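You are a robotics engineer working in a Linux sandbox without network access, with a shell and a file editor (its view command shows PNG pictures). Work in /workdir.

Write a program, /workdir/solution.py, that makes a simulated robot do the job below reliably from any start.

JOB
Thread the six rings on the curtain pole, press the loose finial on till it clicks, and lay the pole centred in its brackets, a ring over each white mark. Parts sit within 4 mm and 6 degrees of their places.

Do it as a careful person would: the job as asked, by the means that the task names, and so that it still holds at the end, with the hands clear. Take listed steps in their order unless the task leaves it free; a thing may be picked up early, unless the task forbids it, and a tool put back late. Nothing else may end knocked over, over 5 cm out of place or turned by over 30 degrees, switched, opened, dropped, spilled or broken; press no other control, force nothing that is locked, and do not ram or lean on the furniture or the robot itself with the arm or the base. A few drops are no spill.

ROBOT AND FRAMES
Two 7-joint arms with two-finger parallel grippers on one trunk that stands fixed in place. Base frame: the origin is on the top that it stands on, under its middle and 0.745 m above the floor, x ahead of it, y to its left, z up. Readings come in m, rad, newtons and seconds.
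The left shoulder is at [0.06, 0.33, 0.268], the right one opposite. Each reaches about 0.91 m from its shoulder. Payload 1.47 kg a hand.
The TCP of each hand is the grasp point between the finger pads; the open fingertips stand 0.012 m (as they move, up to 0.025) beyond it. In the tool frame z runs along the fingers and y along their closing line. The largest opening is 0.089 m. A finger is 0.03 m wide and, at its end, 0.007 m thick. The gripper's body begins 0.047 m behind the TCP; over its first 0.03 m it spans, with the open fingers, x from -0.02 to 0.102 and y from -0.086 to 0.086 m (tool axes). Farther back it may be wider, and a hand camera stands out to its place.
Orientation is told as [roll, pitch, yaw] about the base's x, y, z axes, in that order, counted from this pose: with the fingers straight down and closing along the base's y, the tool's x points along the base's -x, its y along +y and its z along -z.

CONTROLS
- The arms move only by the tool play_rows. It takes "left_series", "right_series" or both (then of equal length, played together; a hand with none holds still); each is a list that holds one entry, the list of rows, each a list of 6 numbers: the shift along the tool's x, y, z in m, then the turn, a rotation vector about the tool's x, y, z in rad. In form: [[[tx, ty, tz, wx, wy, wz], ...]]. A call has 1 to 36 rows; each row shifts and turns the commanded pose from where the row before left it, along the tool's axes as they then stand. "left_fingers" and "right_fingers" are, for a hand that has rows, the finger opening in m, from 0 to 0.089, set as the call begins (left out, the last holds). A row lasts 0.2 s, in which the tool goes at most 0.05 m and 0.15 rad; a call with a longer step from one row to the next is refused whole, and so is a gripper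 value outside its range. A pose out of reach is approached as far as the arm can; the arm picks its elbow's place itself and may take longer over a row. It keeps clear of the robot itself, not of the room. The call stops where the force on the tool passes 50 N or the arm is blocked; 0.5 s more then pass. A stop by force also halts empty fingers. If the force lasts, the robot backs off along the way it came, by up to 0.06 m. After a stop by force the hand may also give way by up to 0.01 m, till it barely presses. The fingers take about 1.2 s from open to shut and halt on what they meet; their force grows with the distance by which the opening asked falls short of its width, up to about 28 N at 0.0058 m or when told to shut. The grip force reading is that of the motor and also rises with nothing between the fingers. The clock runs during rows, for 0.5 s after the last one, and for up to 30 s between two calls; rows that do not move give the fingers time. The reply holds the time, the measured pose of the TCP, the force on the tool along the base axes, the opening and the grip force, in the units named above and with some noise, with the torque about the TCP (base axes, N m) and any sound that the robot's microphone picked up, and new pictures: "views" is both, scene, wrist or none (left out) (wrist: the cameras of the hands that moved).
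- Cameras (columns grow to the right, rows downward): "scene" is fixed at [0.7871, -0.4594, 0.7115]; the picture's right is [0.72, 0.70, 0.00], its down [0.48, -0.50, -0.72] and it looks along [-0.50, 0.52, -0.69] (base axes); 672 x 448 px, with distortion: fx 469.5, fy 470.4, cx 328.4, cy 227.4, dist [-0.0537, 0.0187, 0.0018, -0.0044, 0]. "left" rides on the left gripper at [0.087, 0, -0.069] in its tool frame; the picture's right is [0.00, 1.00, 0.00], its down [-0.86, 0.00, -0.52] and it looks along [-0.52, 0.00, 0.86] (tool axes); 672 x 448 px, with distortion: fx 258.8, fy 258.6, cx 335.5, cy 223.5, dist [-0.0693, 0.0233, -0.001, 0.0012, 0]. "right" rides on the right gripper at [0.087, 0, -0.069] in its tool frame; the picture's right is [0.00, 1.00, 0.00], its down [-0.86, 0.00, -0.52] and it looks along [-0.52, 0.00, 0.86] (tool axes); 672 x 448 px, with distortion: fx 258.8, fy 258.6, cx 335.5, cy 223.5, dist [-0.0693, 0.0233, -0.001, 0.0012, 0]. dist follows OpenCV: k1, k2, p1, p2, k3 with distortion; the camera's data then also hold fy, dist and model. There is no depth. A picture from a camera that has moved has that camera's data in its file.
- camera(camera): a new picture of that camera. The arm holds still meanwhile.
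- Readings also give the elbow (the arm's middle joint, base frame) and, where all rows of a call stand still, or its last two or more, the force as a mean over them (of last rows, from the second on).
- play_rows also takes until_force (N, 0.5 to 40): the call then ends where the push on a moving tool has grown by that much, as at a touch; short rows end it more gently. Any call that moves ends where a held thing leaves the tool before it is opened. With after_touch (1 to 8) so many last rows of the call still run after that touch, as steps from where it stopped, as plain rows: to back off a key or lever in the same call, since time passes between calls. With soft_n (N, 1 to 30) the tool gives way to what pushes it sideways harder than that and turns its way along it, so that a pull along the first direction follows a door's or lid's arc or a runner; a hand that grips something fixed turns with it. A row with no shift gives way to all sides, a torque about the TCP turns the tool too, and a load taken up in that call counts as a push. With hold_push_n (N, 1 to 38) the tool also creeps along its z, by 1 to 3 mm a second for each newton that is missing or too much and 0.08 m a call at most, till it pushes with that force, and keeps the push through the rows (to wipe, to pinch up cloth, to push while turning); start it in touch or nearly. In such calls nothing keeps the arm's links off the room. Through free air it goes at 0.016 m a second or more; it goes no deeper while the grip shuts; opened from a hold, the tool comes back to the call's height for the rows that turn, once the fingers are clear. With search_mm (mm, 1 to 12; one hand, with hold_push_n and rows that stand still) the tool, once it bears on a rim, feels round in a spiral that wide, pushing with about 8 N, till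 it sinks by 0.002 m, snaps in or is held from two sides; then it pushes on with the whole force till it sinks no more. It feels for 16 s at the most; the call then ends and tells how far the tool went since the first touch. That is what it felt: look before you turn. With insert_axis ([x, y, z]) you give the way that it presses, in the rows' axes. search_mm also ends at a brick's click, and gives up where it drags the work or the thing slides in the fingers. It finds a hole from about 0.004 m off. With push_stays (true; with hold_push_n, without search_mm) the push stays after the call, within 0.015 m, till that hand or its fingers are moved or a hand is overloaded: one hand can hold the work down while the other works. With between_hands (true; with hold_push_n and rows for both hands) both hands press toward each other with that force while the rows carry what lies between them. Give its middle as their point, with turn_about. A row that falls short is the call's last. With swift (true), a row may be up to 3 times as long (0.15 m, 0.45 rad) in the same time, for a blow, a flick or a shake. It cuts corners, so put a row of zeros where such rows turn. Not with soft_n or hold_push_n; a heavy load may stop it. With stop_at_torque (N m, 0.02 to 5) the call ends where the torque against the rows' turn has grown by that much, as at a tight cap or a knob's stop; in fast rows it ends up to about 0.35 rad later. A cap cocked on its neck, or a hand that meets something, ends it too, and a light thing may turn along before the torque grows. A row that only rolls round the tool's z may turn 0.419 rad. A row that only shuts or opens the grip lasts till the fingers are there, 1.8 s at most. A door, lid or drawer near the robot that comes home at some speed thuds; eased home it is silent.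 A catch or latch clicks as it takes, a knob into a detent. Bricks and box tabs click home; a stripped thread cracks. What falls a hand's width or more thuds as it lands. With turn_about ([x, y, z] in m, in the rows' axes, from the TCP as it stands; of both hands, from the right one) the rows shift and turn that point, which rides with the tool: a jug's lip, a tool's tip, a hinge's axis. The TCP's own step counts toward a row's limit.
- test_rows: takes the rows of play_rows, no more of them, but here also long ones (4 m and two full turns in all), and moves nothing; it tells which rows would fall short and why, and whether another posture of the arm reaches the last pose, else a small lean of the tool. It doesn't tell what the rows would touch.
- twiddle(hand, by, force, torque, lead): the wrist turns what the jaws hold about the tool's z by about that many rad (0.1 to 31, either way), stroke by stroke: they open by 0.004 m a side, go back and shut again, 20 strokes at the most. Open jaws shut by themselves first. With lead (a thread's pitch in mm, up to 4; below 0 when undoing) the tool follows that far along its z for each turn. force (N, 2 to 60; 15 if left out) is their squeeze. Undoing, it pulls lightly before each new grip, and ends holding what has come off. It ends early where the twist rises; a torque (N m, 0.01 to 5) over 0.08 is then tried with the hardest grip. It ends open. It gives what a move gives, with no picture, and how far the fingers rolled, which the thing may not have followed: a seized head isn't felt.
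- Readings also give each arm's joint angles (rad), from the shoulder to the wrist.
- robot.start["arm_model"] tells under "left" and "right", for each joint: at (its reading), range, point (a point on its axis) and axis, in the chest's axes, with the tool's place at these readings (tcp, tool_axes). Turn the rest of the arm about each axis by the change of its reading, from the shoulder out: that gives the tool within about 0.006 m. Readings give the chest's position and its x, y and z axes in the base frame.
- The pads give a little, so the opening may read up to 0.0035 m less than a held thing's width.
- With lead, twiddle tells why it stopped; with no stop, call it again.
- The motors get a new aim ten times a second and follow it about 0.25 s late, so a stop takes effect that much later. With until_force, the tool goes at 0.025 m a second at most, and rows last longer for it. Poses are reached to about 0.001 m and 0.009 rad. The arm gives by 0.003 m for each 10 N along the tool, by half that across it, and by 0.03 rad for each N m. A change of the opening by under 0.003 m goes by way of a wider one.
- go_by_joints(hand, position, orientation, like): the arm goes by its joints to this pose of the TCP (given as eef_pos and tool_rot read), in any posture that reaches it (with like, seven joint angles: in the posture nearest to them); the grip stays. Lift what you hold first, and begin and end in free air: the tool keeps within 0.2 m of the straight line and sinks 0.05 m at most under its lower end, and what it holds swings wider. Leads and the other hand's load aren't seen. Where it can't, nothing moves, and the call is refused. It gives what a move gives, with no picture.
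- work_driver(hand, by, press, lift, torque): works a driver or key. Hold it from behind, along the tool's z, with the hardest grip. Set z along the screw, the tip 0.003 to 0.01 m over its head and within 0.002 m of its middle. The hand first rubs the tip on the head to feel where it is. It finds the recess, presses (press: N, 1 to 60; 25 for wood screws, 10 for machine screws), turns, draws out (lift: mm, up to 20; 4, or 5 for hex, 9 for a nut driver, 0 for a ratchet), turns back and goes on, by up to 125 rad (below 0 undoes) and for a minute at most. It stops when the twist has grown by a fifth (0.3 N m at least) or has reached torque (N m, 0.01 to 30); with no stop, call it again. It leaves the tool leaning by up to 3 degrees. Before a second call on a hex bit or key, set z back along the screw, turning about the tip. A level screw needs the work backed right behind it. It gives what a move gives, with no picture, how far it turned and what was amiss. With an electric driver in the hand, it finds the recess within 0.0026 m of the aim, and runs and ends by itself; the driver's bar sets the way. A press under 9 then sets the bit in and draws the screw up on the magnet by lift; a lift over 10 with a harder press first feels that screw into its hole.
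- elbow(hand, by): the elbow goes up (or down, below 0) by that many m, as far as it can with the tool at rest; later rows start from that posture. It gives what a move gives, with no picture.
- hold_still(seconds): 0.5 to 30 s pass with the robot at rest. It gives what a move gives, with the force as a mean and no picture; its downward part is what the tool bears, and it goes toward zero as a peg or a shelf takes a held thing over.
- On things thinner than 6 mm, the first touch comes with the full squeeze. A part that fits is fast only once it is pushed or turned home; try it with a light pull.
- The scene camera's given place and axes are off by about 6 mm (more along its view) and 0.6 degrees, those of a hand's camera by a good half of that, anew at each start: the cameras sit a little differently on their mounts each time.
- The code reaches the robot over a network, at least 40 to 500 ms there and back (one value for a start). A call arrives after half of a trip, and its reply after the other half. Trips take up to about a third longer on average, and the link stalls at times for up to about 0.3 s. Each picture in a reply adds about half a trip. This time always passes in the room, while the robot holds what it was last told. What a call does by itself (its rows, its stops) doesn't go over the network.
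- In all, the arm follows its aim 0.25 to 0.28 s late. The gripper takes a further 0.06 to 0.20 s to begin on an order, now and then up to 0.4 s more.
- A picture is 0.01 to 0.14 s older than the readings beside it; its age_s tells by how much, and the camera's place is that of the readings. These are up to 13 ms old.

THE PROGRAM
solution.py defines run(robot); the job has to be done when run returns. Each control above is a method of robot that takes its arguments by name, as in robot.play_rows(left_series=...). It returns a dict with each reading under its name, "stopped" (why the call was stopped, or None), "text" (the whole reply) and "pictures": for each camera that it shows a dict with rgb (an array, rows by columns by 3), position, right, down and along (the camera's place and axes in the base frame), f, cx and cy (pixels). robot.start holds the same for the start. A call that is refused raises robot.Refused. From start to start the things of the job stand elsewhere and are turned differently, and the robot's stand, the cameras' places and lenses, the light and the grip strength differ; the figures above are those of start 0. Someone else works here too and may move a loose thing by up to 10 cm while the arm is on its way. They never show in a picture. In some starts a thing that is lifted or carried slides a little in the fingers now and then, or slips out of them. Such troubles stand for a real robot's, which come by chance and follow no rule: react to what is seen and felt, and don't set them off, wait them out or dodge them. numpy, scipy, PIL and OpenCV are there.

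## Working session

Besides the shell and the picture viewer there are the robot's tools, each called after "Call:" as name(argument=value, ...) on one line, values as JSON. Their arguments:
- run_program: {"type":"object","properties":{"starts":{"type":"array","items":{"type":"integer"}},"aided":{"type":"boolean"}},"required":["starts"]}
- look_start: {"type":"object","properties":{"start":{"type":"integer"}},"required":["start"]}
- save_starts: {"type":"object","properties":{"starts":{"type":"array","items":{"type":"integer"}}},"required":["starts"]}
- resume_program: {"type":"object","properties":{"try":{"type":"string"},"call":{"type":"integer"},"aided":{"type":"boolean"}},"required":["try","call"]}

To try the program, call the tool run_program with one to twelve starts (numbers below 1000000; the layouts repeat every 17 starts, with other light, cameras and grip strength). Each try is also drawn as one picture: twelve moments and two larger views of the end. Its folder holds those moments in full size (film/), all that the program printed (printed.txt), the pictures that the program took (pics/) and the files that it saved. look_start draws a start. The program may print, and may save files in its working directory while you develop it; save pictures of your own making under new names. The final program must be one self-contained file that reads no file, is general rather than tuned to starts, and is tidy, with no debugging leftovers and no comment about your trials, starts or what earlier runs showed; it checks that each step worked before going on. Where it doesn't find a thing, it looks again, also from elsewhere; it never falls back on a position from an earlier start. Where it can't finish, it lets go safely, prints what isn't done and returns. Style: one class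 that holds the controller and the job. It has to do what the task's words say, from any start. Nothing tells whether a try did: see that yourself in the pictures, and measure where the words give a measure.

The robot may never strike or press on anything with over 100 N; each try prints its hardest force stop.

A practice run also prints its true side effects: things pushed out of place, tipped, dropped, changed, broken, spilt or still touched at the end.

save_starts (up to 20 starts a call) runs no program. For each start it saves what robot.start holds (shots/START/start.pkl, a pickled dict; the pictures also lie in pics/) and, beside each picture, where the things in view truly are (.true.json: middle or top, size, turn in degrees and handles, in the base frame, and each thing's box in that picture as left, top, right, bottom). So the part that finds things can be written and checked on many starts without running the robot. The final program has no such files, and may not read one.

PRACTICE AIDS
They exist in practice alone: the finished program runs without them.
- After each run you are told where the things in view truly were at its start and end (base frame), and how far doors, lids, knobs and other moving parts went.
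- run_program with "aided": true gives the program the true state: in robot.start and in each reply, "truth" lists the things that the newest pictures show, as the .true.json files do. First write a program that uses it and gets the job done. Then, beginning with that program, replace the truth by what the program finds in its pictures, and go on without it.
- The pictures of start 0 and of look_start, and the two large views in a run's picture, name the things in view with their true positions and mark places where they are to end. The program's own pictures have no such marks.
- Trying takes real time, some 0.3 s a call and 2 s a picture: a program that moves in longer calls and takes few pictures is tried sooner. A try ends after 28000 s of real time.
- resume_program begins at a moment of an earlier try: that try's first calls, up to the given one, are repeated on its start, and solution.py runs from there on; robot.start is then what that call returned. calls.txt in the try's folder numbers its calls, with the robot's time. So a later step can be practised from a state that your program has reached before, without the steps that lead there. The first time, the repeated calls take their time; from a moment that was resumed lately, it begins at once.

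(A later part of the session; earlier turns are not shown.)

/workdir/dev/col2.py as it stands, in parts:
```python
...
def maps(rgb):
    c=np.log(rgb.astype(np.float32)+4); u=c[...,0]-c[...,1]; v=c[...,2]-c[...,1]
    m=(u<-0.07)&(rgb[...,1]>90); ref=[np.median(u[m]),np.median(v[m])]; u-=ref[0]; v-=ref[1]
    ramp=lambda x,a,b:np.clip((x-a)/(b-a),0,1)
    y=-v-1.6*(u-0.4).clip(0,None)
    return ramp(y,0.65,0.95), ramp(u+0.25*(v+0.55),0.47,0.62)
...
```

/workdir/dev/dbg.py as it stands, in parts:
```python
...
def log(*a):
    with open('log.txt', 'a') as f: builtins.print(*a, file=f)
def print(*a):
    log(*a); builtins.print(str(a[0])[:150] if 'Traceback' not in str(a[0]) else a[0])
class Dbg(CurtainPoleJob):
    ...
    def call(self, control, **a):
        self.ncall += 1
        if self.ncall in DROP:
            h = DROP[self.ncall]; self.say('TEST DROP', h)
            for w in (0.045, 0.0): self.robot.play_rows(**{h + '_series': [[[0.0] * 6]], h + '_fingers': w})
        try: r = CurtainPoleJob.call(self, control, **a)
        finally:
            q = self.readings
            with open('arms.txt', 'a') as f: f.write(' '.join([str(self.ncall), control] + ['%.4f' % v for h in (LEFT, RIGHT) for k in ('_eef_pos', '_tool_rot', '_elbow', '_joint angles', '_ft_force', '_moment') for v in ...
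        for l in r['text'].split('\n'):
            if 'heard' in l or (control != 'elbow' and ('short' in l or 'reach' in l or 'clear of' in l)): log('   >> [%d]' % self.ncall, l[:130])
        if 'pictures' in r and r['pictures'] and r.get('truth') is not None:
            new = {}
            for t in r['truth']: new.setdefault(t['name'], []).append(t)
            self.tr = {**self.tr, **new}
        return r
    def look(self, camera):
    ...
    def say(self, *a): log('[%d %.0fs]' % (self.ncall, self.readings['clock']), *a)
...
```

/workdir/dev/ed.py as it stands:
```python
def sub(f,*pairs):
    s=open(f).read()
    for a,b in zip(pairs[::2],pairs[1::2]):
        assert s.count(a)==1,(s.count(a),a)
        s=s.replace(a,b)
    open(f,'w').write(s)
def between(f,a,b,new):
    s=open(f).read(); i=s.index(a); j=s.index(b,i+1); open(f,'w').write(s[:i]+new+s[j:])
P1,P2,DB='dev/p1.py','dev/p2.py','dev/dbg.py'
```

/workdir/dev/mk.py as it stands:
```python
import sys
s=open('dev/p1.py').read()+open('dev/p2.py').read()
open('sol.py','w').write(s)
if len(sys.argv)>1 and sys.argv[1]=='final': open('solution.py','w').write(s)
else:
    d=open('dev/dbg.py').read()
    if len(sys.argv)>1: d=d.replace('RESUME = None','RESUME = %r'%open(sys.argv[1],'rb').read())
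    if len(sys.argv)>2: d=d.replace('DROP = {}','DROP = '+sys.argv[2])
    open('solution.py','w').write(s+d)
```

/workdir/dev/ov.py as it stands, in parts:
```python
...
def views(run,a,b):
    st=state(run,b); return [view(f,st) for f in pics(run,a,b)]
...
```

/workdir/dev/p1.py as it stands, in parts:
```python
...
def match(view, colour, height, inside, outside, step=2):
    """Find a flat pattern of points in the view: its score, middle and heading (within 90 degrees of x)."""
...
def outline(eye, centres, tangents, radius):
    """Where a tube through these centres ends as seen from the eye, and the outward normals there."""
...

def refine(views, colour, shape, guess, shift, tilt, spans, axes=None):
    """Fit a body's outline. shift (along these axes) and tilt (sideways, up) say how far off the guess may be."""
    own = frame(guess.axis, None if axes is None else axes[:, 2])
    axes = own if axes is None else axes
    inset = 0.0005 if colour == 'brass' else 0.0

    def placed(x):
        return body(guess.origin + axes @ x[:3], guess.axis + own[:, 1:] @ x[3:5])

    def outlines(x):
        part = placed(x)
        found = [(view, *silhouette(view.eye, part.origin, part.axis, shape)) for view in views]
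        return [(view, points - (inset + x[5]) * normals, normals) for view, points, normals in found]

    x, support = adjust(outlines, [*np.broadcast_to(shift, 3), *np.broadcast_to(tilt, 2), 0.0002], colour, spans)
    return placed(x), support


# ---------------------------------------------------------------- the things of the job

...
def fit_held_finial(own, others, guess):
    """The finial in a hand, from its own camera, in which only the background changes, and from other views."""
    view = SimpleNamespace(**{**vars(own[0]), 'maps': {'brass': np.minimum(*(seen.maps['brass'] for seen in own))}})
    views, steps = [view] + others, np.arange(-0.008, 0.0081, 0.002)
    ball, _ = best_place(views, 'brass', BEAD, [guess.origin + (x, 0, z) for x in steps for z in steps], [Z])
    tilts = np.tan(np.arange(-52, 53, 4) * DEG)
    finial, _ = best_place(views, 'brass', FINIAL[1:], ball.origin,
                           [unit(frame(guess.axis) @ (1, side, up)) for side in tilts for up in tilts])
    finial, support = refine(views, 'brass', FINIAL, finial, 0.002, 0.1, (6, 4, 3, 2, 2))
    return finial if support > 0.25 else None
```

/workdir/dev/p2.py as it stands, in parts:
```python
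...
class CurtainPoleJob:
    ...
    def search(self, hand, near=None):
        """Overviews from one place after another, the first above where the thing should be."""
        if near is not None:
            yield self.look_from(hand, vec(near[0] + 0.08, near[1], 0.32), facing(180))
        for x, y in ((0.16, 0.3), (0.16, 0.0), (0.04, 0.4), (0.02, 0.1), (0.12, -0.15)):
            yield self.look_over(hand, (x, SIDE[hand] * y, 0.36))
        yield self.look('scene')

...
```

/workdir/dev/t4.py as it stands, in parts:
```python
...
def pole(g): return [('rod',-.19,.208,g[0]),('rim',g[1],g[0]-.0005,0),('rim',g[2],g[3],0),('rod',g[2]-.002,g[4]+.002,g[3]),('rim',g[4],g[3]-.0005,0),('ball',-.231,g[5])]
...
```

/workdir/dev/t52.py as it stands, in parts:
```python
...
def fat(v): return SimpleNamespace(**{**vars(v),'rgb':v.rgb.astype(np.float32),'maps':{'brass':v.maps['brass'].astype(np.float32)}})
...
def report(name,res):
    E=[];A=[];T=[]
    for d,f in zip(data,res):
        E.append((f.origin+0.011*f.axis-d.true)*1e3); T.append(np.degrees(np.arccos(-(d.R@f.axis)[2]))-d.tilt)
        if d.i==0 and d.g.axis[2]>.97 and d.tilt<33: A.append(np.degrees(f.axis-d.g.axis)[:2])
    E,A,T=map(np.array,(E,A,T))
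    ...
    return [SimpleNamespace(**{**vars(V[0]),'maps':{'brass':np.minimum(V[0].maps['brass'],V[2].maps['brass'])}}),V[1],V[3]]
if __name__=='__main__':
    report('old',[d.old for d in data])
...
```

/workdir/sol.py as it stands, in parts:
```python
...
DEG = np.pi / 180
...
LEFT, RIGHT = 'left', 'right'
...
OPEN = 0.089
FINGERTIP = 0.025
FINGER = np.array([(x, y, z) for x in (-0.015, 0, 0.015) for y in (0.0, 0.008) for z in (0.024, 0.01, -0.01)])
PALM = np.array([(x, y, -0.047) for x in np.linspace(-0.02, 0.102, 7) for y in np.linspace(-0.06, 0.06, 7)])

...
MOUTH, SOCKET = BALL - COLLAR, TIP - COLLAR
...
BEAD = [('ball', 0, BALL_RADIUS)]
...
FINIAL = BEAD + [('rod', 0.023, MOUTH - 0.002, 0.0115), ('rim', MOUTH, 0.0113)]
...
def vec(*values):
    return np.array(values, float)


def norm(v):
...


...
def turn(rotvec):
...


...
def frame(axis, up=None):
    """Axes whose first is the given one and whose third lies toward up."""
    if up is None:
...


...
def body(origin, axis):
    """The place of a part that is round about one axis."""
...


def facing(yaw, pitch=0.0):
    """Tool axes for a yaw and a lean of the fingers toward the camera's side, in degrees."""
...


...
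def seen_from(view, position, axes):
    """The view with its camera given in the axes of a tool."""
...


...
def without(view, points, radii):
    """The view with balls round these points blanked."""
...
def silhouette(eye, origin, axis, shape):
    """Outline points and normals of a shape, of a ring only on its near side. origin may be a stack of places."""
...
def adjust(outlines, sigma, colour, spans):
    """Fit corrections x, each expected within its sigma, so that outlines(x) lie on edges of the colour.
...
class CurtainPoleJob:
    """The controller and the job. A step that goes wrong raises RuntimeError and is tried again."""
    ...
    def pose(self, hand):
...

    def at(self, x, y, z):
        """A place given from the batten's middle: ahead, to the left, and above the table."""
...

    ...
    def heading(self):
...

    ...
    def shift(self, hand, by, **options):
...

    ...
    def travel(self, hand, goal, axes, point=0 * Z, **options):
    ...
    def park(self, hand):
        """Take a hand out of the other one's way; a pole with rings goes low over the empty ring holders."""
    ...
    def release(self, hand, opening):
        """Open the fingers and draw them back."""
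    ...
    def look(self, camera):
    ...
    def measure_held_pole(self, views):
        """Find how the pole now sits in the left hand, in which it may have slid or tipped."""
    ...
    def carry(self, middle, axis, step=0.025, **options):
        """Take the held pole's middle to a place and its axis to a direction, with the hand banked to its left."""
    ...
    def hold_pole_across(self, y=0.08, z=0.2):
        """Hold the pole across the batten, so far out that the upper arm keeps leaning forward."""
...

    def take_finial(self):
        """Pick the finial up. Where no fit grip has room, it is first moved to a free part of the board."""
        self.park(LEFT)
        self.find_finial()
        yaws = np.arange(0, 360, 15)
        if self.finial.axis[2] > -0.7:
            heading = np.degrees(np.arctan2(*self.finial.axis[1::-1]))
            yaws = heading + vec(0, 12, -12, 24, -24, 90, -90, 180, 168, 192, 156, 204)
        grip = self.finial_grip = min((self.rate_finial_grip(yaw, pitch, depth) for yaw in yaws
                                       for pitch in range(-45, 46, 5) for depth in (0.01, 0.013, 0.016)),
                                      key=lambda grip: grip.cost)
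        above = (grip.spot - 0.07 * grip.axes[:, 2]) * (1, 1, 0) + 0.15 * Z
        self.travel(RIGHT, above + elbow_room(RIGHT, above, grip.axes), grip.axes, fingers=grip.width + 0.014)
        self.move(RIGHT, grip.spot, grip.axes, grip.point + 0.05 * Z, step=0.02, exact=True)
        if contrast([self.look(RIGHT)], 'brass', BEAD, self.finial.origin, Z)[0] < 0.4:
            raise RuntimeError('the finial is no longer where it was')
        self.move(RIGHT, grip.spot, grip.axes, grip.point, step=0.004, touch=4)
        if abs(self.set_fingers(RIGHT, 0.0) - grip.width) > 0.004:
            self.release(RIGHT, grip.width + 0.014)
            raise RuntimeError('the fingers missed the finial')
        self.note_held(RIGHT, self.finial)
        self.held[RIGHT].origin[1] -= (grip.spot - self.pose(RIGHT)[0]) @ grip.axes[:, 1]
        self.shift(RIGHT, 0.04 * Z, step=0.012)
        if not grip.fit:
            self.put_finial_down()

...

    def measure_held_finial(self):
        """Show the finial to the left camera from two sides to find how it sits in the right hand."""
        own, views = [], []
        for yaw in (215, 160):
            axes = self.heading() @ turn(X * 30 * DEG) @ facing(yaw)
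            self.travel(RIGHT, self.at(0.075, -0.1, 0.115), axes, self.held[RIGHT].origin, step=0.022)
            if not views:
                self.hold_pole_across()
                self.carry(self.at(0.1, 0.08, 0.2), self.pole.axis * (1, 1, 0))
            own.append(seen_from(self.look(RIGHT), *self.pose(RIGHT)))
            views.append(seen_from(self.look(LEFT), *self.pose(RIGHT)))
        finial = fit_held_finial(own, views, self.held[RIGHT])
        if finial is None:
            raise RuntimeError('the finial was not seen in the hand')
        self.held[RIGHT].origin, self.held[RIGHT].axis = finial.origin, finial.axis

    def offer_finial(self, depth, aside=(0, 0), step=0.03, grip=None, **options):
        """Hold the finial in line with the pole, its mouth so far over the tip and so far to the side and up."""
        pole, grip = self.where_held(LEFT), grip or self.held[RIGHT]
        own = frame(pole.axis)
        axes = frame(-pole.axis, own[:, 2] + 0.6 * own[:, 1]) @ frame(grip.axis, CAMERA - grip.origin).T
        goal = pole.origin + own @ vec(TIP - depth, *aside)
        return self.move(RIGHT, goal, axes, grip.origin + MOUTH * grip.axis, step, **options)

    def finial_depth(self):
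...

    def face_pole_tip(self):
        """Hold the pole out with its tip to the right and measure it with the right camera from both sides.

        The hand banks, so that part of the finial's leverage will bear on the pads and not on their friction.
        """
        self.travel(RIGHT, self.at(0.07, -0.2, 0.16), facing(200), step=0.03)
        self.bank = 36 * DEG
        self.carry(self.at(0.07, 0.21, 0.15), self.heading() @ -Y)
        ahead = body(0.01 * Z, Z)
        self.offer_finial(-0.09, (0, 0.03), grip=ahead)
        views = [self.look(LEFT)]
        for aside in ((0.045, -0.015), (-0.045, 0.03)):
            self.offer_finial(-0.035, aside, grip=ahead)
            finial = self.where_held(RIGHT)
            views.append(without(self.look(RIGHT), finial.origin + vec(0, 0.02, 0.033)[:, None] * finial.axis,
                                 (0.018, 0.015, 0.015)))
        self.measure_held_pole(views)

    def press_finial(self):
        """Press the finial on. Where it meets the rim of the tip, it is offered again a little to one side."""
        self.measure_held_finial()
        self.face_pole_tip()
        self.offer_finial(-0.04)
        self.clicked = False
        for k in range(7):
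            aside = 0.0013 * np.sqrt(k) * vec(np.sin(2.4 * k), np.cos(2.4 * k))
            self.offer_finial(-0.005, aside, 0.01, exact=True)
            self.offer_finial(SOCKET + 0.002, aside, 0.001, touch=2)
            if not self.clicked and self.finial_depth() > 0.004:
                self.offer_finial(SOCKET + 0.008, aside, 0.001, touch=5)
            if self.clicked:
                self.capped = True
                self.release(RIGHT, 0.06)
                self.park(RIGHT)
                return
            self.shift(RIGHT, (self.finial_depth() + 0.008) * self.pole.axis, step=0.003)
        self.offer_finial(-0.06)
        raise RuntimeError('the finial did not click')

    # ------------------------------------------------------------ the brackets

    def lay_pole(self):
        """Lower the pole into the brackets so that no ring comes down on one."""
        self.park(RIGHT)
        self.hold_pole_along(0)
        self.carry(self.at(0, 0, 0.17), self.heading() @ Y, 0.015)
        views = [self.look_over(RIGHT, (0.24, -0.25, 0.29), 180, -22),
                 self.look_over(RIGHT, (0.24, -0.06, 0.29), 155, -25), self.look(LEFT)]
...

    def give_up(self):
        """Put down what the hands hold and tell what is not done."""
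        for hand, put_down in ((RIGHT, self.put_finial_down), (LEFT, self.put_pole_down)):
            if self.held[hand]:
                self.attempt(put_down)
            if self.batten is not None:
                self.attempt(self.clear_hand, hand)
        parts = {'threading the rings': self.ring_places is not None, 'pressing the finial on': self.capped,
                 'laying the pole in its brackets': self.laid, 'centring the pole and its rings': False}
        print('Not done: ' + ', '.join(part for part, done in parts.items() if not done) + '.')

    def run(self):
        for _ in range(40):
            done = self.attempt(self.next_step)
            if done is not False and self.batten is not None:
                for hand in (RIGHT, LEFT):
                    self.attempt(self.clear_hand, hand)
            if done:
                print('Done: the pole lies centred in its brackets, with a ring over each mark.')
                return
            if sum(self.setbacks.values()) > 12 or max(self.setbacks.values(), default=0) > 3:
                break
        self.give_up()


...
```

View /workdir/tmp/a.png

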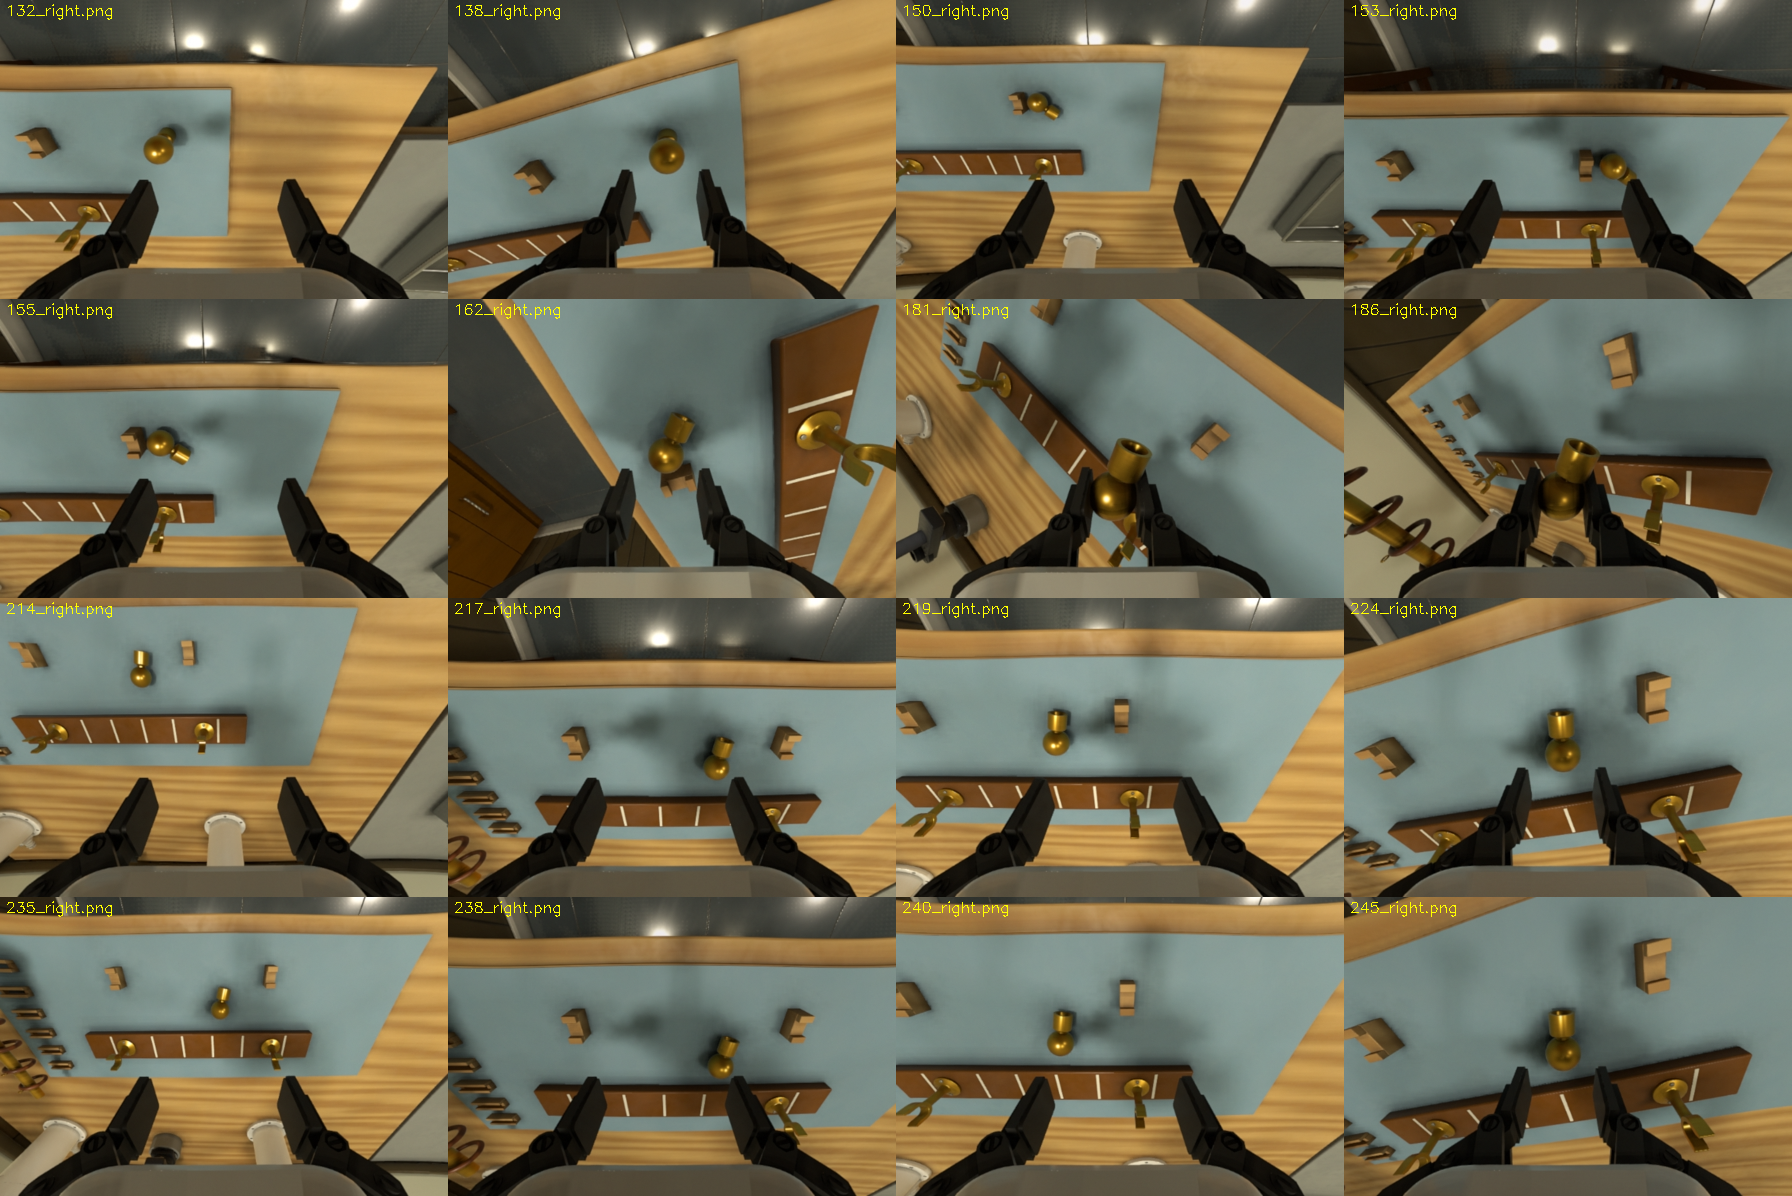

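```bash
cd /workdir && cat > dev/t56.py <<'EOF'
import sys,re; sys.path.insert(0,'dev')
from t52 import *
np.set_printoptions(precision=1)
def ref3(own,others,guess,spans=(4,3,2,2),shift=0.002,tilt=0.1,off=0.0015,ins=(.0005,.0005),sig=(2e-4,2e-4)):
    F=frame(guess.axis)
    def placed(x): return body(guess.origin+F@x[:3],guess.axis+F[:,1:]@x[3:5])
    def outlines(x):
        part=placed(x); out=[]
        for k,view in enumerate(own+others):
            o=part.origin+(x[7:10] if k>=len(own) else 0)
            for j,sh in enumerate((BEAD,FINIAL[1:])):
                p,n=silhouette(view.eye,o,part.axis,sh)
                out.append((view,p-(ins[j]+x[5+j])*n,n))
        return out
    x,s=adjust(outlines,[shift]*3+[tilt]*2+list(sig)+[off]*3,'brass',spans)
    return placed(x)
def comb(V,f=np.min): return SimpleNamespace(**{**vars(V[-1]),'maps':{'brass':f([v.maps['brass'] for v in V],0).astype(np.float32)}})
def comb2(V): return SimpleNamespace(**{**vars(V[-1]),'rgb':np.mean([v.rgb for v in V],0),'maps':{'brass':np.min([v.maps['brass'] for v in V],0).astype(np.float32)}})
if __name__=='__main__':
  report('old',[d.old for d in data])
  for name,f in (('A',lambda V,d:ref3([comb([V[2],V[0]])],[V[1],V[3]],d.old)),
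               ('A ins',lambda V,d:ref3([comb([V[2],V[0]])],[V[1],V[3]],d.old,ins=(.001,.0004))),
               ('A free',lambda V,d:ref3([comb([V[2],V[0]])],[V[1],V[3]],d.old,ins=(.001,.0004),sig=(1e-3,5e-4))),
               ('B',lambda V,d:ref3([comb([V[5],V[6]])],[V[1],V[3]],d.old,ins=(.001,.0004))),
               ('B2',lambda V,d:ref3([V[5],V[6]],[V[1],V[3]],d.old,ins=(.001,.0004))),
               ('C',lambda V,d:ref3([comb2([V[0],V[2],V[5],V[6]])],[V[1],V[3]],d.old,ins=(.001,.0004))),
               ('C2',lambda V,d:ref3([V[0],V[2],V[5],V[6]],[V[1],V[3]],d.old,ins=(.001,.0004))),
               ):
    report(name,[f([fat(v) for v in d.views],d) for d in data])
EOF
python3 dev/t56.py
```

```text
old centre [-0.9  0.4  0. ] [0.9 0.6 0.7] [3.1 1.5 1.5] axis [2.9 0.2] [1.3 1.1] [5.5 2.4] tilt -0.9 1.1 2.7
A centre [-1.2  0.4  0.1] [0.9 0.6 0.5] [3.3 1.4 1.2] axis [2.2 0.1] [0.8 1.2] [4.1 3. ] tilt -0.7 1.1 3.4
A ins centre [-0.8  0.4 -0.3] [0.9 0.6 0.6] [2.6 1.5 1.6] axis [1.7 0. ] [0.6 1.3] [2.9 2.7] tilt -0.6 1.1 2.8
A free centre [-0.8  0.4 -0.4] [0.9 0.7 0.7] [3.  2.1 1.8] axis [1.6 0.1] [0.7 1.2] [3.3 2.8] tilt -0.7 1.1 3.0
B centre [-0.5  0.4  0. ] [0.8 0.7 0.8] [2.2 2.3 1.7] axis [-0.   0.2] [0.5 1.2] [1.7 3.5] tilt -0.2 0.9 2.4
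B2 centre [-0.2  0.5 -0.6] [0.8 0.7 0.7] [1.7 2.1 2. ] axis [0.2 0. ] [0.5 1.3] [1.1 2.9] tilt -0.1 0.9 2.4
C centre [-1.   0.3  0.3] [0.8 0.8 0.9] [2.9 1.6 2.1] axis [1.  0.7] [0.9 1.4] [3.2 3.7] tilt -1.0 1.1 3.1
C2 centre [-0.4  0.3 -0.5] [0.9 0.6 0.8] [2.2 1.8 2. ] axis [0.9 0.4] [0.6 1.4] [2.1 3.2] tilt -0.7 1.1 3.3
```

```bash
cd /workdir && python3 - <<'EOF'
import sys
sys.path.insert(0,'dev')
from ed import *
between(P1,"def refine(views","# ---------------------------------------------------------------- the things","""def refine(views, colour, shape, guess, shift, tilt, spans, discord=1e-6):
    \"\"\"Fit a body's outline. Returns the body and the share of the outline that was met.

    shift (along, sideways, up) and tilt (sideways, up) say how far off the guess may be, and discord how far
    another camera may disagree with that of the first view.
    \"\"\"
    axes = frame(guess.axis)
    inset = 0.0005 if colour == 'brass' else 0.0

    def placed(x):
        return body(guess.origin + axes @ x[:3], guess.axis + axes[:, 1:] @ x[3:5])

    def outlines(x):
        part = placed(x)
        origins = [part.origin + x[6:] * (view.camera != views[0].camera) for view in views]
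        found = [(view, *silhouette(view.eye, origin, part.axis, shape)) for view, origin in zip(views, origins)]
        return [(view, points - (inset + x[5]) * normals, normals) for view, points, normals in found]

    sigma = [*np.broadcast_to(shift, 3), *np.broadcast_to(tilt, 2), 0.0002] + [discord] * 3
    x, support = adjust(outlines, sigma, colour, spans)
    return placed(x), support


""")
sub(P1,"FINIAL, finial, 0.002, 0.1, (6, 4, 3, 2, 2))","FINIAL, finial, 0.002, 0.1, (6, 4, 3, 2, 2), 0.0015)")
EOF
grep -n "refine(" dev/p1.py dev/p2.py | cut -c1-170; python3 dev/mk.py; cat > dev/t57.py <<'EOF'
import sys,re; sys.path.insert(0,'dev')
from t56 import *
for name,f in (('first',lambda V,d:fit_held_finial([V[0],V[2]],[V[1],V[3]],d.g)),('late',lambda V,d:fit_held_finial([V[5],V[6]],[V[1],V[3]],d.old)),
   ('late sep',lambda V,d:refine([V[5],V[6],V[1],V[3]],'brass',FINIAL,d.old,.002,.1,(6,4,3,2,2),.0015)[0]),
   ('late own',lambda V,d:refine([comb([V[6],V[5]])],'brass',FINIAL,d.old,.001,.1,(6,4,3,2,2),.0015)[0])):
    R=[f([fat(v) for v in d.views],d) for d in data]
    print([d.run for d,r in zip(data,R) if r is None]); report(name,[r or d.old for r,d in zip(R,data)])
EOF
python3 dev/t57.py
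```

```text
dev/p1.py:322:def refine(views, colour, shape, guess, shift, tilt, spans, discord=1e-6):
dev/p1.py:388:    rack, _ = refine(views, 'wood', shape, rack, (0.003, 0.003, 1e-5), (0.03, 1e-5), (4, 3, 2))
dev/p1.py:409:    line, _ = refine(views, 'brass', SHAFT, line, (1e-5, 0.005, 0.005), 0.05, (8, 4, 2))
dev/p1.py:413:    pole, support = refine(views, 'brass', SHAFT + FIXED_END + far_end, pole, 0.003, 0.02, (4, 2, 2))
dev/p1.py:420:        pole, support = refine(views, 'brass', shape, start, 0.005, 0.05, (10, 6, 3, 2, 2))
dev/p1.py:446:        ring, _ = refine(views, 'wood', RING, guess, (0.003, 0.001, 0.001), 0.2, (4, 3, 2, 2))
dev/p1.py:489:    ball, _ = refine(views, 'brass', BEAD, ball, 0.004, 1e-5, (5, 3, 2))
dev/p1.py:495:    finial, _ = refine(views, 'brass', FINIAL, finial, 0.002, tilt, (4, 2, 2))
dev/p1.py:507:    finial, support = refine(views, 'brass', FINIAL, finial, 0.002, 0.1, (6, 4, 3, 2, 2), 0.0015)
dev/p2.py:379:        pole, support = refine([view], 'brass', SHAFT + FIXED_END + self.far_end(), self.pole,
[]
first centre [-1.5  0.2  0.4] [1.  0.5 0.7] [3.5 1.3 1.8] axis [2.4 0.4] [1.1 1.1] [4.6 3.4] tilt -0.9 1.0 3.0
[]
late centre [-0.6  0.4 -0. ] [0.9 0.7 0.8] [2.3 2.  2.5] axis [0.7 0.5] [0.7 1.1] [2.4 3.2] tilt -0.5 0.8 2.4
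[]
late sep centre [-0.7  0.5 -0.1] [0.7 0.7 0.6] [2.5 1.9 1.9] axis [1.1 0.2] [0.7 1.2] [3.3 3.3] tilt -0.3 0.8 2.3
[]
late own centre [-1.2  0.5  0.5] [0.9 0.6 0.7] [3.2 2.  2.3] axis [1.3 0.1] [1.1 1.3] [3.9 3.7] tilt -0.3 0.9 2.9
```

```bash
cd /workdir && python3 - <<'EOF'
import sys
sys.path.insert(0,'dev')
from ed import *
between(P2,"    def measure_held_finial(self):","    def offer_finial(","""    def show_finial(self):
        \"\"\"Show the finial to the left camera from two sides. Returns both cameras' views in the right tool's axes.\"\"\"
        own, others = [], []
        for yaw in (215, 160):
            axes = self.heading() @ turn(X * 30 * DEG) @ facing(yaw)
            self.travel(RIGHT, self.at(0.075, -0.1, 0.115), axes, self.held[RIGHT].origin, step=0.022)
            if not own:
                self.hold_pole_across()
                self.carry(self.at(0.1, 0.08, 0.2), self.pole.axis * (1, 1, 0))
            own.append(seen_from(self.look(RIGHT), *self.pose(RIGHT)))
            others.append(seen_from(self.look(LEFT), *self.pose(RIGHT)))
        return own, others

    def measure_held_finial(self, own, others):
        finial = fit_held_finial(own, others, self.held[RIGHT])
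        if finial is None:
            raise RuntimeError('the finial was not seen in the hand')
        self.held[RIGHT].origin, self.held[RIGHT].axis = finial.origin, finial.axis

""")
between(P2,"    def face_pole_tip(self):","    # ------------------------------------------------------------ the brackets","""    def face_pole_tip(self):
        \"\"\"Hold the pole level, tip to the right, and measure it from both sides. Returns those views in tool axes.

        The hand banks, so that part of the finial's leverage will bear on the pads and not on their friction.
        \"\"\"
        self.travel(RIGHT, self.at(0.07, -0.2, 0.16), facing(200), step=0.03)
        self.bank, ahead, along = 36 * DEG, body(0.01 * Z, Z), self.heading() @ -Y
        for _ in range(3):
            self.carry(self.at(0.07, 0.21, 0.15), along)
            self.offer_finial(-0.09, (0, 0.03), grip=ahead)
            views, own = [self.look(LEFT)], []
            for aside in ((0.045, -0.015), (-0.045, 0.03)):
                self.offer_finial(-0.035, aside, grip=ahead)
                view = self.look(RIGHT)
                own.append(seen_from(view, *self.pose(RIGHT)))
                hidden = self.finial.origin + vec(0, 0.02, 0.033)[:, None] * self.finial.axis
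                views.append(without(view, hidden, (0.018, 0.015, 0.015)))
            if norm(self.measure_held_pole(views).axis - along) < 2.5 * DEG:
                return own
        raise RuntimeError('the pole keeps tipping in the hand')

    def enter_finial(self):
        \"\"\"Slip the finial over the tip. Where it meets the rim, it is offered again a little to one side.\"\"\"
        self.offer_finial(-0.04)
        for k in range(9):
            aside = 0.0013 * np.sqrt(k) * vec(np.sin(2.4 * k), np.cos(2.4 * k))
            self.offer_finial(-0.005, aside, 0.01, exact=True)
            self.offer_finial(SOCKET + 0.002, aside, 0.001, touch=2)
            if self.clicked or self.finial_depth() > 0.005:
                return True
            self.shift(RIGHT, (self.finial_depth() + 0.008) * self.pole.axis, step=0.003)
        return False

    def push_finial_home(self):
        \"\"\"Push on in short steps, in which a cocked finial straightens. True if it clicks and then bears a pull.\"\"\"
        push = 0.0
        for _ in range(10):
            if not self.clicked and push < 16:
                self.shift(RIGHT, -0.003 * self.pole.axis, step=0.001)
                push = self.readings['right_ft_force'] @ self.pole.axis
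        self.shift(RIGHT, GIVE * push * self.pole.axis, step=0.002)
        return self.clicked and not self.shift(RIGHT, 0.012 * self.pole.axis, step=0.001, touch=3)

    def press_finial(self):
        \"\"\"Measure finial and pole as they sit in the hands, and press the finial on.\"\"\"
        own, others = self.show_finial()
        self.measure_held_finial(own, others)
        self.measure_held_finial(self.face_pole_tip(), others)
        self.clicked = False
        if not (self.enter_finial() and self.push_finial_home()):
            self.shift(RIGHT, 0.06 * self.pole.axis, step=0.005)
            raise RuntimeError('the finial did not click')
        self.capped = True
        self.release(RIGHT, 0.06)
        self.park(RIGHT)

""")
sub(P1,"""FINGERTIP = 0.025
""","""FINGERTIP = 0.025
GIVE = 0.0008  # how far the two arms together yield to a newton between them
""")
sub(P2,"""            if sum(self.setbacks.values()) > 12 or max(self.setbacks.values(), default=0) > 3:
                break
""","""            if self.hopeless():
                break
""",
"""        for _ in range(40):
""","""        for _ in range(70):
""",
"""    def give_up(self):
""","""    def hopeless(self):
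        \"\"\"Whether things have gone wrong too often. What slips is picked up again oftener than a stop is risked.\"\"\"
        limits = {setback: 9 if 'lost' in setback else 2 if 'stopped' in setback else 4 for setback in self.setbacks}
        return self.setbacks.total() > 20 or any(count > limits[kind] for kind, count in self.setbacks.items())

    def give_up(self):
""")
sub(DB,"""    def measure_held_finial(self):
        o = body(self.held[RIGHT].origin, self.held[RIGHT].axis); CurtainPoleJob.measure_held_finial(self); p""","""    def measure_held_finial(self, *a):
        o = body(self.held[RIGHT].origin, self.held[RIGHT].axis); CurtainPoleJob.measure_held_finial(self, *a); p""",
"""    def take_finial(self):""","""    def push_finial_home(self):
        n = self.ncall; r = CurtainPoleJob.push_finial_home(self); self.say('  home', r, self.ncall - n, self.readings['right_ft_force']); return r
    def take_finial(self):""")
EOF
python3 dev/mk.py
```

```text
(no output)
```

Call:
run_program(starts=[103,107,111,51,71,120,124,128], aided=true)

```text
start 103: the program ran to its end; ended at 716 s after 524 calls; force stops 0; side effects: none; picture: runs/047_start103/film.png
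truly, at the start (base frame, m): curtain pole middle [0.531, -0.109, 0.037], turned 180.0 degrees; curtain ring middle [0.55, 0.24, 0.034], turned 0.0 degrees; curtain ring middle [0.508, 0.24, 0.034], turned 0.0 degrees; curtain ring middle [0.466, 0.24, 0.034], turned 0.0 degrees; curtain ring middle [0.424, 0.24, 0.034], turned 0.0 degrees; curtain ring middle [0.382, 0.24, 0.034], turned 0.0 degrees; curtain ring middle [0.34, 0.24, 0.034], turned 0.0 degrees; loose finial middle [0.463, -0.183, 0.037], turned -146.0 degrees; curtain batten middle [0.395, -0.09, 0.049], turned 90.0 degrees; blue work board middle [0.445, -0.09, 0.018], turned 90.0 degrees
truly, at the end (base frame, m): curtain pole middle [0.395, -0.109, 0.075], turned -180.0 degrees; curtain ring middle [0.394, -0.265, 0.064], turned -90.0 degrees; curtain ring middle [0.396, -0.179, 0.064], turned -89.0 degrees; curtain ring middle [0.394, -0.121, 0.064], turned -90.0 degrees; curtain ring middle [0.394, -0.06, 0.064], turned -89.0 degrees; curtain ring middle [0.395, -0.001, 0.064], turned -90.0 degrees; curtain ring middle [0.395, 0.084, 0.064], turned -89.0 degrees; loose finial middle [0.395, 0.13, 0.075], turned 180.0 degrees
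Setback: the right hand lost what it held.
Done: the pole lies centred in its brackets, with a ring over each mark.

start 107: the program ran to its end; ended at 658 s after 444 calls; force stops 0; side effects: none; picture: runs/047_start107/film.png
truly, at the start (base frame, m): curtain pole middle [0.531, -0.159, 0.037], turned 180.0 degrees; curtain ring middle [0.55, 0.19, 0.034], turned 0.0 degrees; curtain ring middle [0.508, 0.19, 0.034], turned 0.0 degrees; curtain ring middle [0.466, 0.19, 0.034], turned 0.0 degrees; curtain ring middle [0.424, 0.19, 0.034], turned 0.0 degrees; curtain ring middle [0.382, 0.19, 0.034], turned 0.0 degrees; curtain ring middle [0.34, 0.19, 0.034], turned 0.0 degrees; loose finial middle [0.534, -0.444, 0.037], turned -83.0 degrees; curtain batten middle [0.395, -0.14, 0.049], turned 90.0 degrees; blue work board middle [0.445, -0.14, 0.018], turned 90.0 degrees
truly, at the end (base frame, m): curtain pole middle [0.395, -0.158, 0.075], turned 180.0 degrees; curtain ring middle [0.393, -0.314, 0.064], turned -90.0 degrees; curtain ring middle [0.394, -0.23, 0.064], turned -90.0 degrees; curtain ring middle [0.394, -0.17, 0.064], turned -90.0 degrees; curtain ring middle [0.394, -0.11, 0.064], turned -90.0 degrees; curtain ring middle [0.393, -0.051, 0.064], turned -90.0 degrees; curtain ring middle [0.394, 0.035, 0.064], turned -90.0 degrees; loose finial middle [0.395, 0.081, 0.075], turned 180.0 degrees
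Done: the pole lies centred in its brackets, with a ring over each mark.

start 111: the program ran to its end; ended at 633 s after 444 calls; force stops 0; side effects: none; picture: runs/047_start111/film.png
truly, at the start (base frame, m): curtain pole middle [0.481, -0.209, 0.037], turned 180.0 degrees; curtain ring middle [0.5, 0.14, 0.034], turned 0.0 degrees; curtain ring middle [0.458, 0.14, 0.034], turned 0.0 degrees; curtain ring middle [0.416, 0.14, 0.034], turned 0.0 degrees; curtain ring middle [0.374, 0.14, 0.034], turned 0.0 degrees; curtain ring middle [0.332, 0.14, 0.034], turned 0.0 degrees; curtain ring middle [0.29, 0.14, 0.034], turned 0.0 degrees; loose finial middle [0.451, -0.478, 0.037], turned 176.0 degrees; curtain batten middle [0.345, -0.19, 0.049], turned 90.0 degrees; blue work board middle [0.395, -0.19, 0.018], turned 90.0 degrees
truly, at the end (base frame, m): curtain pole middle [0.346, -0.209, 0.075], turned -180.0 degrees; curtain ring middle [0.346, -0.365, 0.064], turned -89.0 degrees; curtain ring middle [0.345, -0.28, 0.064], turned -89.0 degrees; curtain ring middle [0.346, -0.22, 0.064], turned -90.0 degrees; curtain ring middle [0.346, -0.161, 0.064], turned -90.0 degrees; curtain ring middle [0.344, -0.1, 0.064], turned -90.0 degrees; curtain ring middle [0.344, -0.014, 0.064], turned -90.0 degrees; loose finial middle [0.345, 0.029, 0.075], turned -180.0 degrees
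Done: the pole lies centred in its brackets, with a ring over each mark.

start 51: the program ran to its end; ended at 717 s after 412 calls; force stops 0; side effects: none; picture: runs/047_start51/film.png
truly, at the start (base frame, m): curtain pole middle [0.431, -0.109, 0.037], turned 180.0 degrees; curtain ring middle [0.45, 0.24, 0.034], turned 0.0 degrees; curtain ring middle [0.408, 0.24, 0.034], turned 0.0 degrees; curtain ring middle [0.366, 0.24, 0.034], turned 0.0 degrees; curtain ring middle [0.324, 0.24, 0.034], turned 0.0 degrees; curtain ring middle [0.282, 0.24, 0.034], turned 0.0 degrees; curtain ring middle [0.24, 0.24, 0.034], turned 0.0 degrees; loose finial middle [0.21, -0.149, 0.037], turned 146.0 degrees; blue work board middle [0.345, -0.09, 0.018], turned 90.0 degrees; curtain batten middle [0.295, -0.09, 0.049], turned 90.0 degrees
truly, at the end (base frame, m): curtain pole middle [0.295, -0.108, 0.075], turned 180.0 degrees; curtain ring middle [0.294, -0.265, 0.064], turned -90.0 degrees; curtain ring middle [0.296, -0.179, 0.064], turned -90.0 degrees; curtain ring middle [0.296, -0.121, 0.064], turned -89.0 degrees; curtain ring middle [0.296, -0.06, 0.064], turned -90.0 degrees; curtain ring middle [0.297, 0.0, 0.064], turned -92.0 degrees; curtain ring middle [0.294, 0.086, 0.064], turned -90.0 degrees; loose finial middle [0.296, 0.131, 0.075], turned 0.0 degrees
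Done: the pole lies centred in its brackets, with a ring over each mark.

start 71: the program ran to its end; ended at 740 s after 474 calls; force stops 0; side effects: none; picture: runs/047_start71/film.png
truly, at the start (base frame, m): curtain pole middle [0.481, -0.159, 0.037], turned 180.0 degrees; curtain ring middle [0.5, 0.19, 0.034], turned 0.0 degrees; curtain ring middle [0.458, 0.19, 0.034], turned 0.0 degrees; curtain ring middle [0.416, 0.19, 0.034], turned 0.0 degrees; curtain ring middle [0.374, 0.19, 0.034], turned 0.0 degrees; curtain ring middle [0.332, 0.19, 0.034], turned 0.0 degrees; curtain ring middle [0.29, 0.19, 0.034], turned 0.0 degrees; loose finial middle [0.284, -0.431, 0.037], turned -26.0 degrees; curtain batten middle [0.345, -0.14, 0.049], turned 90.0 degrees; blue work board middle [0.395, -0.14, 0.018], turned 90.0 degrees
truly, at the end (base frame, m): curtain pole middle [0.346, -0.157, 0.075], turned 180.0 degrees; curtain ring middle [0.347, -0.315, 0.064], turned -91.0 degrees; curtain ring middle [0.347, -0.229, 0.064], turned -90.0 degrees; curtain ring middle [0.347, -0.17, 0.064], turned -91.0 degrees; curtain ring middle [0.347, -0.111, 0.064], turned -93.0 degrees; curtain ring middle [0.347, -0.051, 0.064], turned -91.0 degrees; curtain ring middle [0.347, 0.035, 0.064], turned -90.0 degrees; loose finial middle [0.347, 0.082, 0.075], turned 0.0 degrees
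Done: the pole lies centred in its brackets, with a ring over each mark.

start 120: the program ran to its end; ended at 592 s after 435 calls; force stops 0; side effects: none; picture: runs/047_start120/film.png
truly, at the start (base frame, m): curtain pole middle [0.531, -0.109, 0.037], turned 180.0 degrees; curtain ring middle [0.55, 0.24, 0.034], turned 0.0 degrees; curtain ring middle [0.508, 0.24, 0.034], turned 0.0 degrees; curtain ring middle [0.466, 0.24, 0.034], turned 0.0 degrees; curtain ring middle [0.424, 0.24, 0.034], turned 0.0 degrees; curtain ring middle [0.382, 0.24, 0.034], turned 0.0 degrees; curtain ring middle [0.34, 0.24, 0.034], turned 0.0 degrees; loose finial middle [0.463, -0.183, 0.037], turned -146.0 degrees; curtain batten middle [0.395, -0.09, 0.049], turned 90.0 degrees; blue work board middle [0.445, -0.09, 0.018], turned 90.0 degrees
truly, at the end (base frame, m): curtain pole middle [0.395, -0.109, 0.075], turned -180.0 degrees; curtain ring middle [0.396, -0.265, 0.064], turned -90.0 degrees; curtain ring middle [0.396, -0.18, 0.064], turned -90.0 degrees; curtain ring middle [0.395, -0.12, 0.064], turned -89.0 degrees; curtain ring middle [0.395, -0.06, 0.064], turned -90.0 degrees; curtain ring middle [0.394, 0.001, 0.064], turned -89.0 degrees; curtain ring middle [0.393, 0.086, 0.064], turned -90.0 degrees; loose finial middle [0.395, 0.13, 0.075], turned -180.0 degrees
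Done: the pole lies centred in its brackets, with a ring over each mark.

start 124: the program ran to its end; ended at 669 s after 428 calls; force stops 0; side effects: none; picture: runs/047_start124/film.png
truly, at the start (base frame, m): curtain pole middle [0.531, -0.159, 0.037], turned 180.0 degrees; curtain ring middle [0.55, 0.19, 0.034], turned 0.0 degrees; curtain ring middle [0.508, 0.19, 0.034], turned 0.0 degrees; curtain ring middle [0.466, 0.19, 0.034], turned 0.0 degrees; curtain ring middle [0.424, 0.19, 0.034], turned 0.0 degrees; curtain ring middle [0.382, 0.19, 0.034], turned 0.0 degrees; curtain ring middle [0.34, 0.19, 0.034], turned 0.0 degrees; loose finial middle [0.534, -0.444, 0.037], turned -83.0 degrees; blue work board middle [0.445, -0.14, 0.018], turned 90.0 degrees; curtain batten middle [0.395, -0.14, 0.049], turned 90.0 degrees
truly, at the end (base frame, m): curtain pole middle [0.393, -0.159, 0.075], turned 180.0 degrees; curtain ring middle [0.393, -0.316, 0.064], turned -90.0 degrees; curtain ring middle [0.393, -0.231, 0.064], turned -91.0 degrees; curtain ring middle [0.393, -0.171, 0.064], turned -90.0 degrees; curtain ring middle [0.394, -0.111, 0.064], turned -93.0 degrees; curtain ring middle [0.392, -0.05, 0.064], turned -92.0 degrees; curtain ring middle [0.392, 0.035, 0.064], turned -90.0 degrees; loose finial middle [0.394, 0.08, 0.075], turned 180.0 degrees
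Done: the pole lies centred in its brackets, with a ring over each mark.

start 128: the program ran to its end; ended at 857 s after 496 calls; force stops 0; side effects: none; picture: runs/047_start128/film.png
truly, at the start (base frame, m): curtain pole middle [0.481, -0.209, 0.037], turned 180.0 degrees; curtain ring middle [0.5, 0.14, 0.034], turned 0.0 degrees; curtain ring middle [0.458, 0.14, 0.034], turned 0.0 degrees; curtain ring middle [0.416, 0.14, 0.034], turned 0.0 degrees; curtain ring middle [0.374, 0.14, 0.034], turned 0.0 degrees; curtain ring middle [0.332, 0.14, 0.034], turned 0.0 degrees; curtain ring middle [0.29, 0.14, 0.034], turned 0.0 degrees; loose finial middle [0.451, -0.478, 0.037], turned 176.0 degrees; curtain batten middle [0.345, -0.19, 0.049], turned 90.0 degrees; blue work board middle [0.395, -0.19, 0.018], turned 90.0 degrees
truly, at the end (base frame, m): curtain pole middle [0.343, -0.209, 0.075], turned 180.0 degrees; curtain ring middle [0.343, -0.364, 0.064], turned -92.0 degrees; curtain ring middle [0.342, -0.28, 0.064], turned -92.0 degrees; curtain ring middle [0.344, -0.219, 0.064], turned -91.0 degrees; curtain ring middle [0.343, -0.16, 0.064], turned -91.0 degrees; curtain ring middle [0.342, -0.1, 0.064], turned -91.0 degrees; curtain ring middle [0.345, -0.016, 0.064], turned -90.0 degrees; loose finial middle [0.344, 0.029, 0.075], turned 180.0 degrees
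Setback: the right hand lost what it held.
Done: the pole lies centred in its brackets, with a ring over each mark.
```

```bash
cd /workdir && cp dev/p1.py tmp/p1_047.py && cp dev/p2.py tmp/p2_047.py && cat > dev/press.py <<'EOF'
import glob,re,sys
for d in sorted(sum([glob.glob('runs/%s_start*'%r) for r in sys.argv[1:]],[])):
    try: L=open(d+'/log.txt').read().split('\n')
    except: continue
    out=[];last=None
    for l in L:
        m=re.match(r'\[(\d+) \d+s\]\s+depth (\S+)',l)
        if m and m.group(1)!=last: out.append(m.group(2)); last=m.group(1)
        if 'heard: snap' in l: out.append('SNAP')
        if '  home ' in l: out.append(l.split('home')[1].strip())
        if 'held finial' in l:
            m=re.search(r'moved \[(.*?)\] \[(.*?)\] err \[(.*?)\] tilt (\S+)',l)
            out.append('| F(%s;%s;%s)'%(' '.join(m.group(2).split()[:2]),' '.join(m.group(3).split()),m.group(4)) if m else '|F')
        if l.startswith('Setback') and ('finial' in l or 'right' in l): out.append('['+l[9:35]+']')
    print(d[5:],' '.join(out)[:300])
EOF
python3 dev/press.py 047; grep -h "^    T " runs/047_start128/log.txt | tail -1; grep "inspect\|batten" runs/047_start128/log.txt | tail -4;  grep "inspect\|batten" runs/047_start124/log.txt | tail -4
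```

```text
047_start103 | F(0. -1.2;2.3 -2. 1.8;75.0/74) [the right hand lost what i] | F(2.3 -13.4;0.6 -0.3 0.8;103.0/102) | F(-1.2 -2.8;-1.6 1.4 -1.3;156.9/157) SNAP True 3 [-1.3, 0.2, -0.2]
047_start107 | F(2.1 0.7;0.5 -0.3 0.2;28.5/29) | F(-2. 1.5;-0.4 -0.1 0.5;89.2/89) SNAP True 3 [-0.9, 1.0, -0.3]
047_start111 | F(-0.2 1.9;-1. -0.1 0.4;27.8/29) | F(-0.8 1.1;-0.2 0.2 -0.4;88.1/88) SNAP True 3 [-0.2, 0.6, -0.3]
047_start120 | F(1.3 1.6;-2.4 2.6 0.5;28.2/30) | F(-0.9 -0.6;-1.2 -0.1 0.;90.4/90) 17.5 SNAP True 4 [-0.6, 0.4, -1.1]
047_start124 | F(2.5 -0.3;-1.4 0.9 -1.1;30.0/30) | F(-2.1 1.3;0. 0.6 -0.3;90.1/90) SNAP True 3 [-0.9, 0.2, -0.7]
047_start128 [the right hand lost what i] | F(2.2 0.1;-2. 0.9 0.4;29.0/30) | F(-0.5 0.9;-1.4 0.8 -1.8;90.5/89) SNAP True 3 [-0.8, 0.0, -2.0]
047_start51 | F(2.8 -0.9;-2.4 0.4 -0.;29.0/29) | F(-1.8 0.7;-0.6 0.2 -0.4;99.0/98) SNAP True 3 [0.0, 0.9, -0.7]
047_start71 | F(1.9 1.2;0.1 0.4 0.2;27.0/28) | F(-0.4 -0.8;-0.7 0.5 -0.4;100.2/99) 2.3 18.5 SNAP True 4 [-0.5, 0.5, 0.9]
    T [-173.4  -89.4  -28.4   30.6   90.6  174.6] yaw [-92.0, -92.0, -91.0, -91.0, -91.0, -90.0] tilt [0, 0, 0, 0, 0, 0]
[453 787s]   batten [-0.  -0.1 -0. ] 0.77
[453 787s] inspect [ 343.2 -190.6   -2.7] shift -0.0 err [-0.4 -0.6  0.4] tilt 90.0/90 yaw 89.9/180.0
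[491 846s]   batten [-0.1  0.   0. ] 0.79
[491 846s] inspect [ 343.1 -190.6   -2.5] shift -0.5 err [-0.4 -1.   0.5] tilt 89.9/90 yaw 89.8/180.0
[327 514s]   batten [-2.  -0.1 -0.2] 0.76
[327 514s] inspect [ 392.9 -140.5   -7.5] shift 0.2 err [-0.7 -0.3  0.4] tilt 89.9/90 yaw 89.5/180.0
[422 658s]   batten [-0.1  0.1 -0. ] 0.75
[422 658s] inspect [ 392.8 -140.4   -8.1] shift 0.4 err [-1.  -0.   0.2] tilt 90.0/90 yaw 89.6/180.0
```

```bash
cd /workdir && python3 - <<'EOF'
import sys
sys.path.insert(0,'dev')
from ed import *
sub(DB,"""            self.tr = {**self.tr, **new}
""","""            for k in ('curtain batten', 'blue work board'):
                if k in new and k in self.tr and (new[k][0]['centre'], new[k][0]['yaw']) != (self.tr[k][0]['centre'], self.tr[k][0]['yaw']): self.say('MOVED', k, self.tr[k][0]['centre'], new[k][0]['centre'], new[k][0]['yaw'])
            self.tr = {**self.tr, **new}
""")
EOF
python3 dev/mk.py
```

```text
(no output)
```

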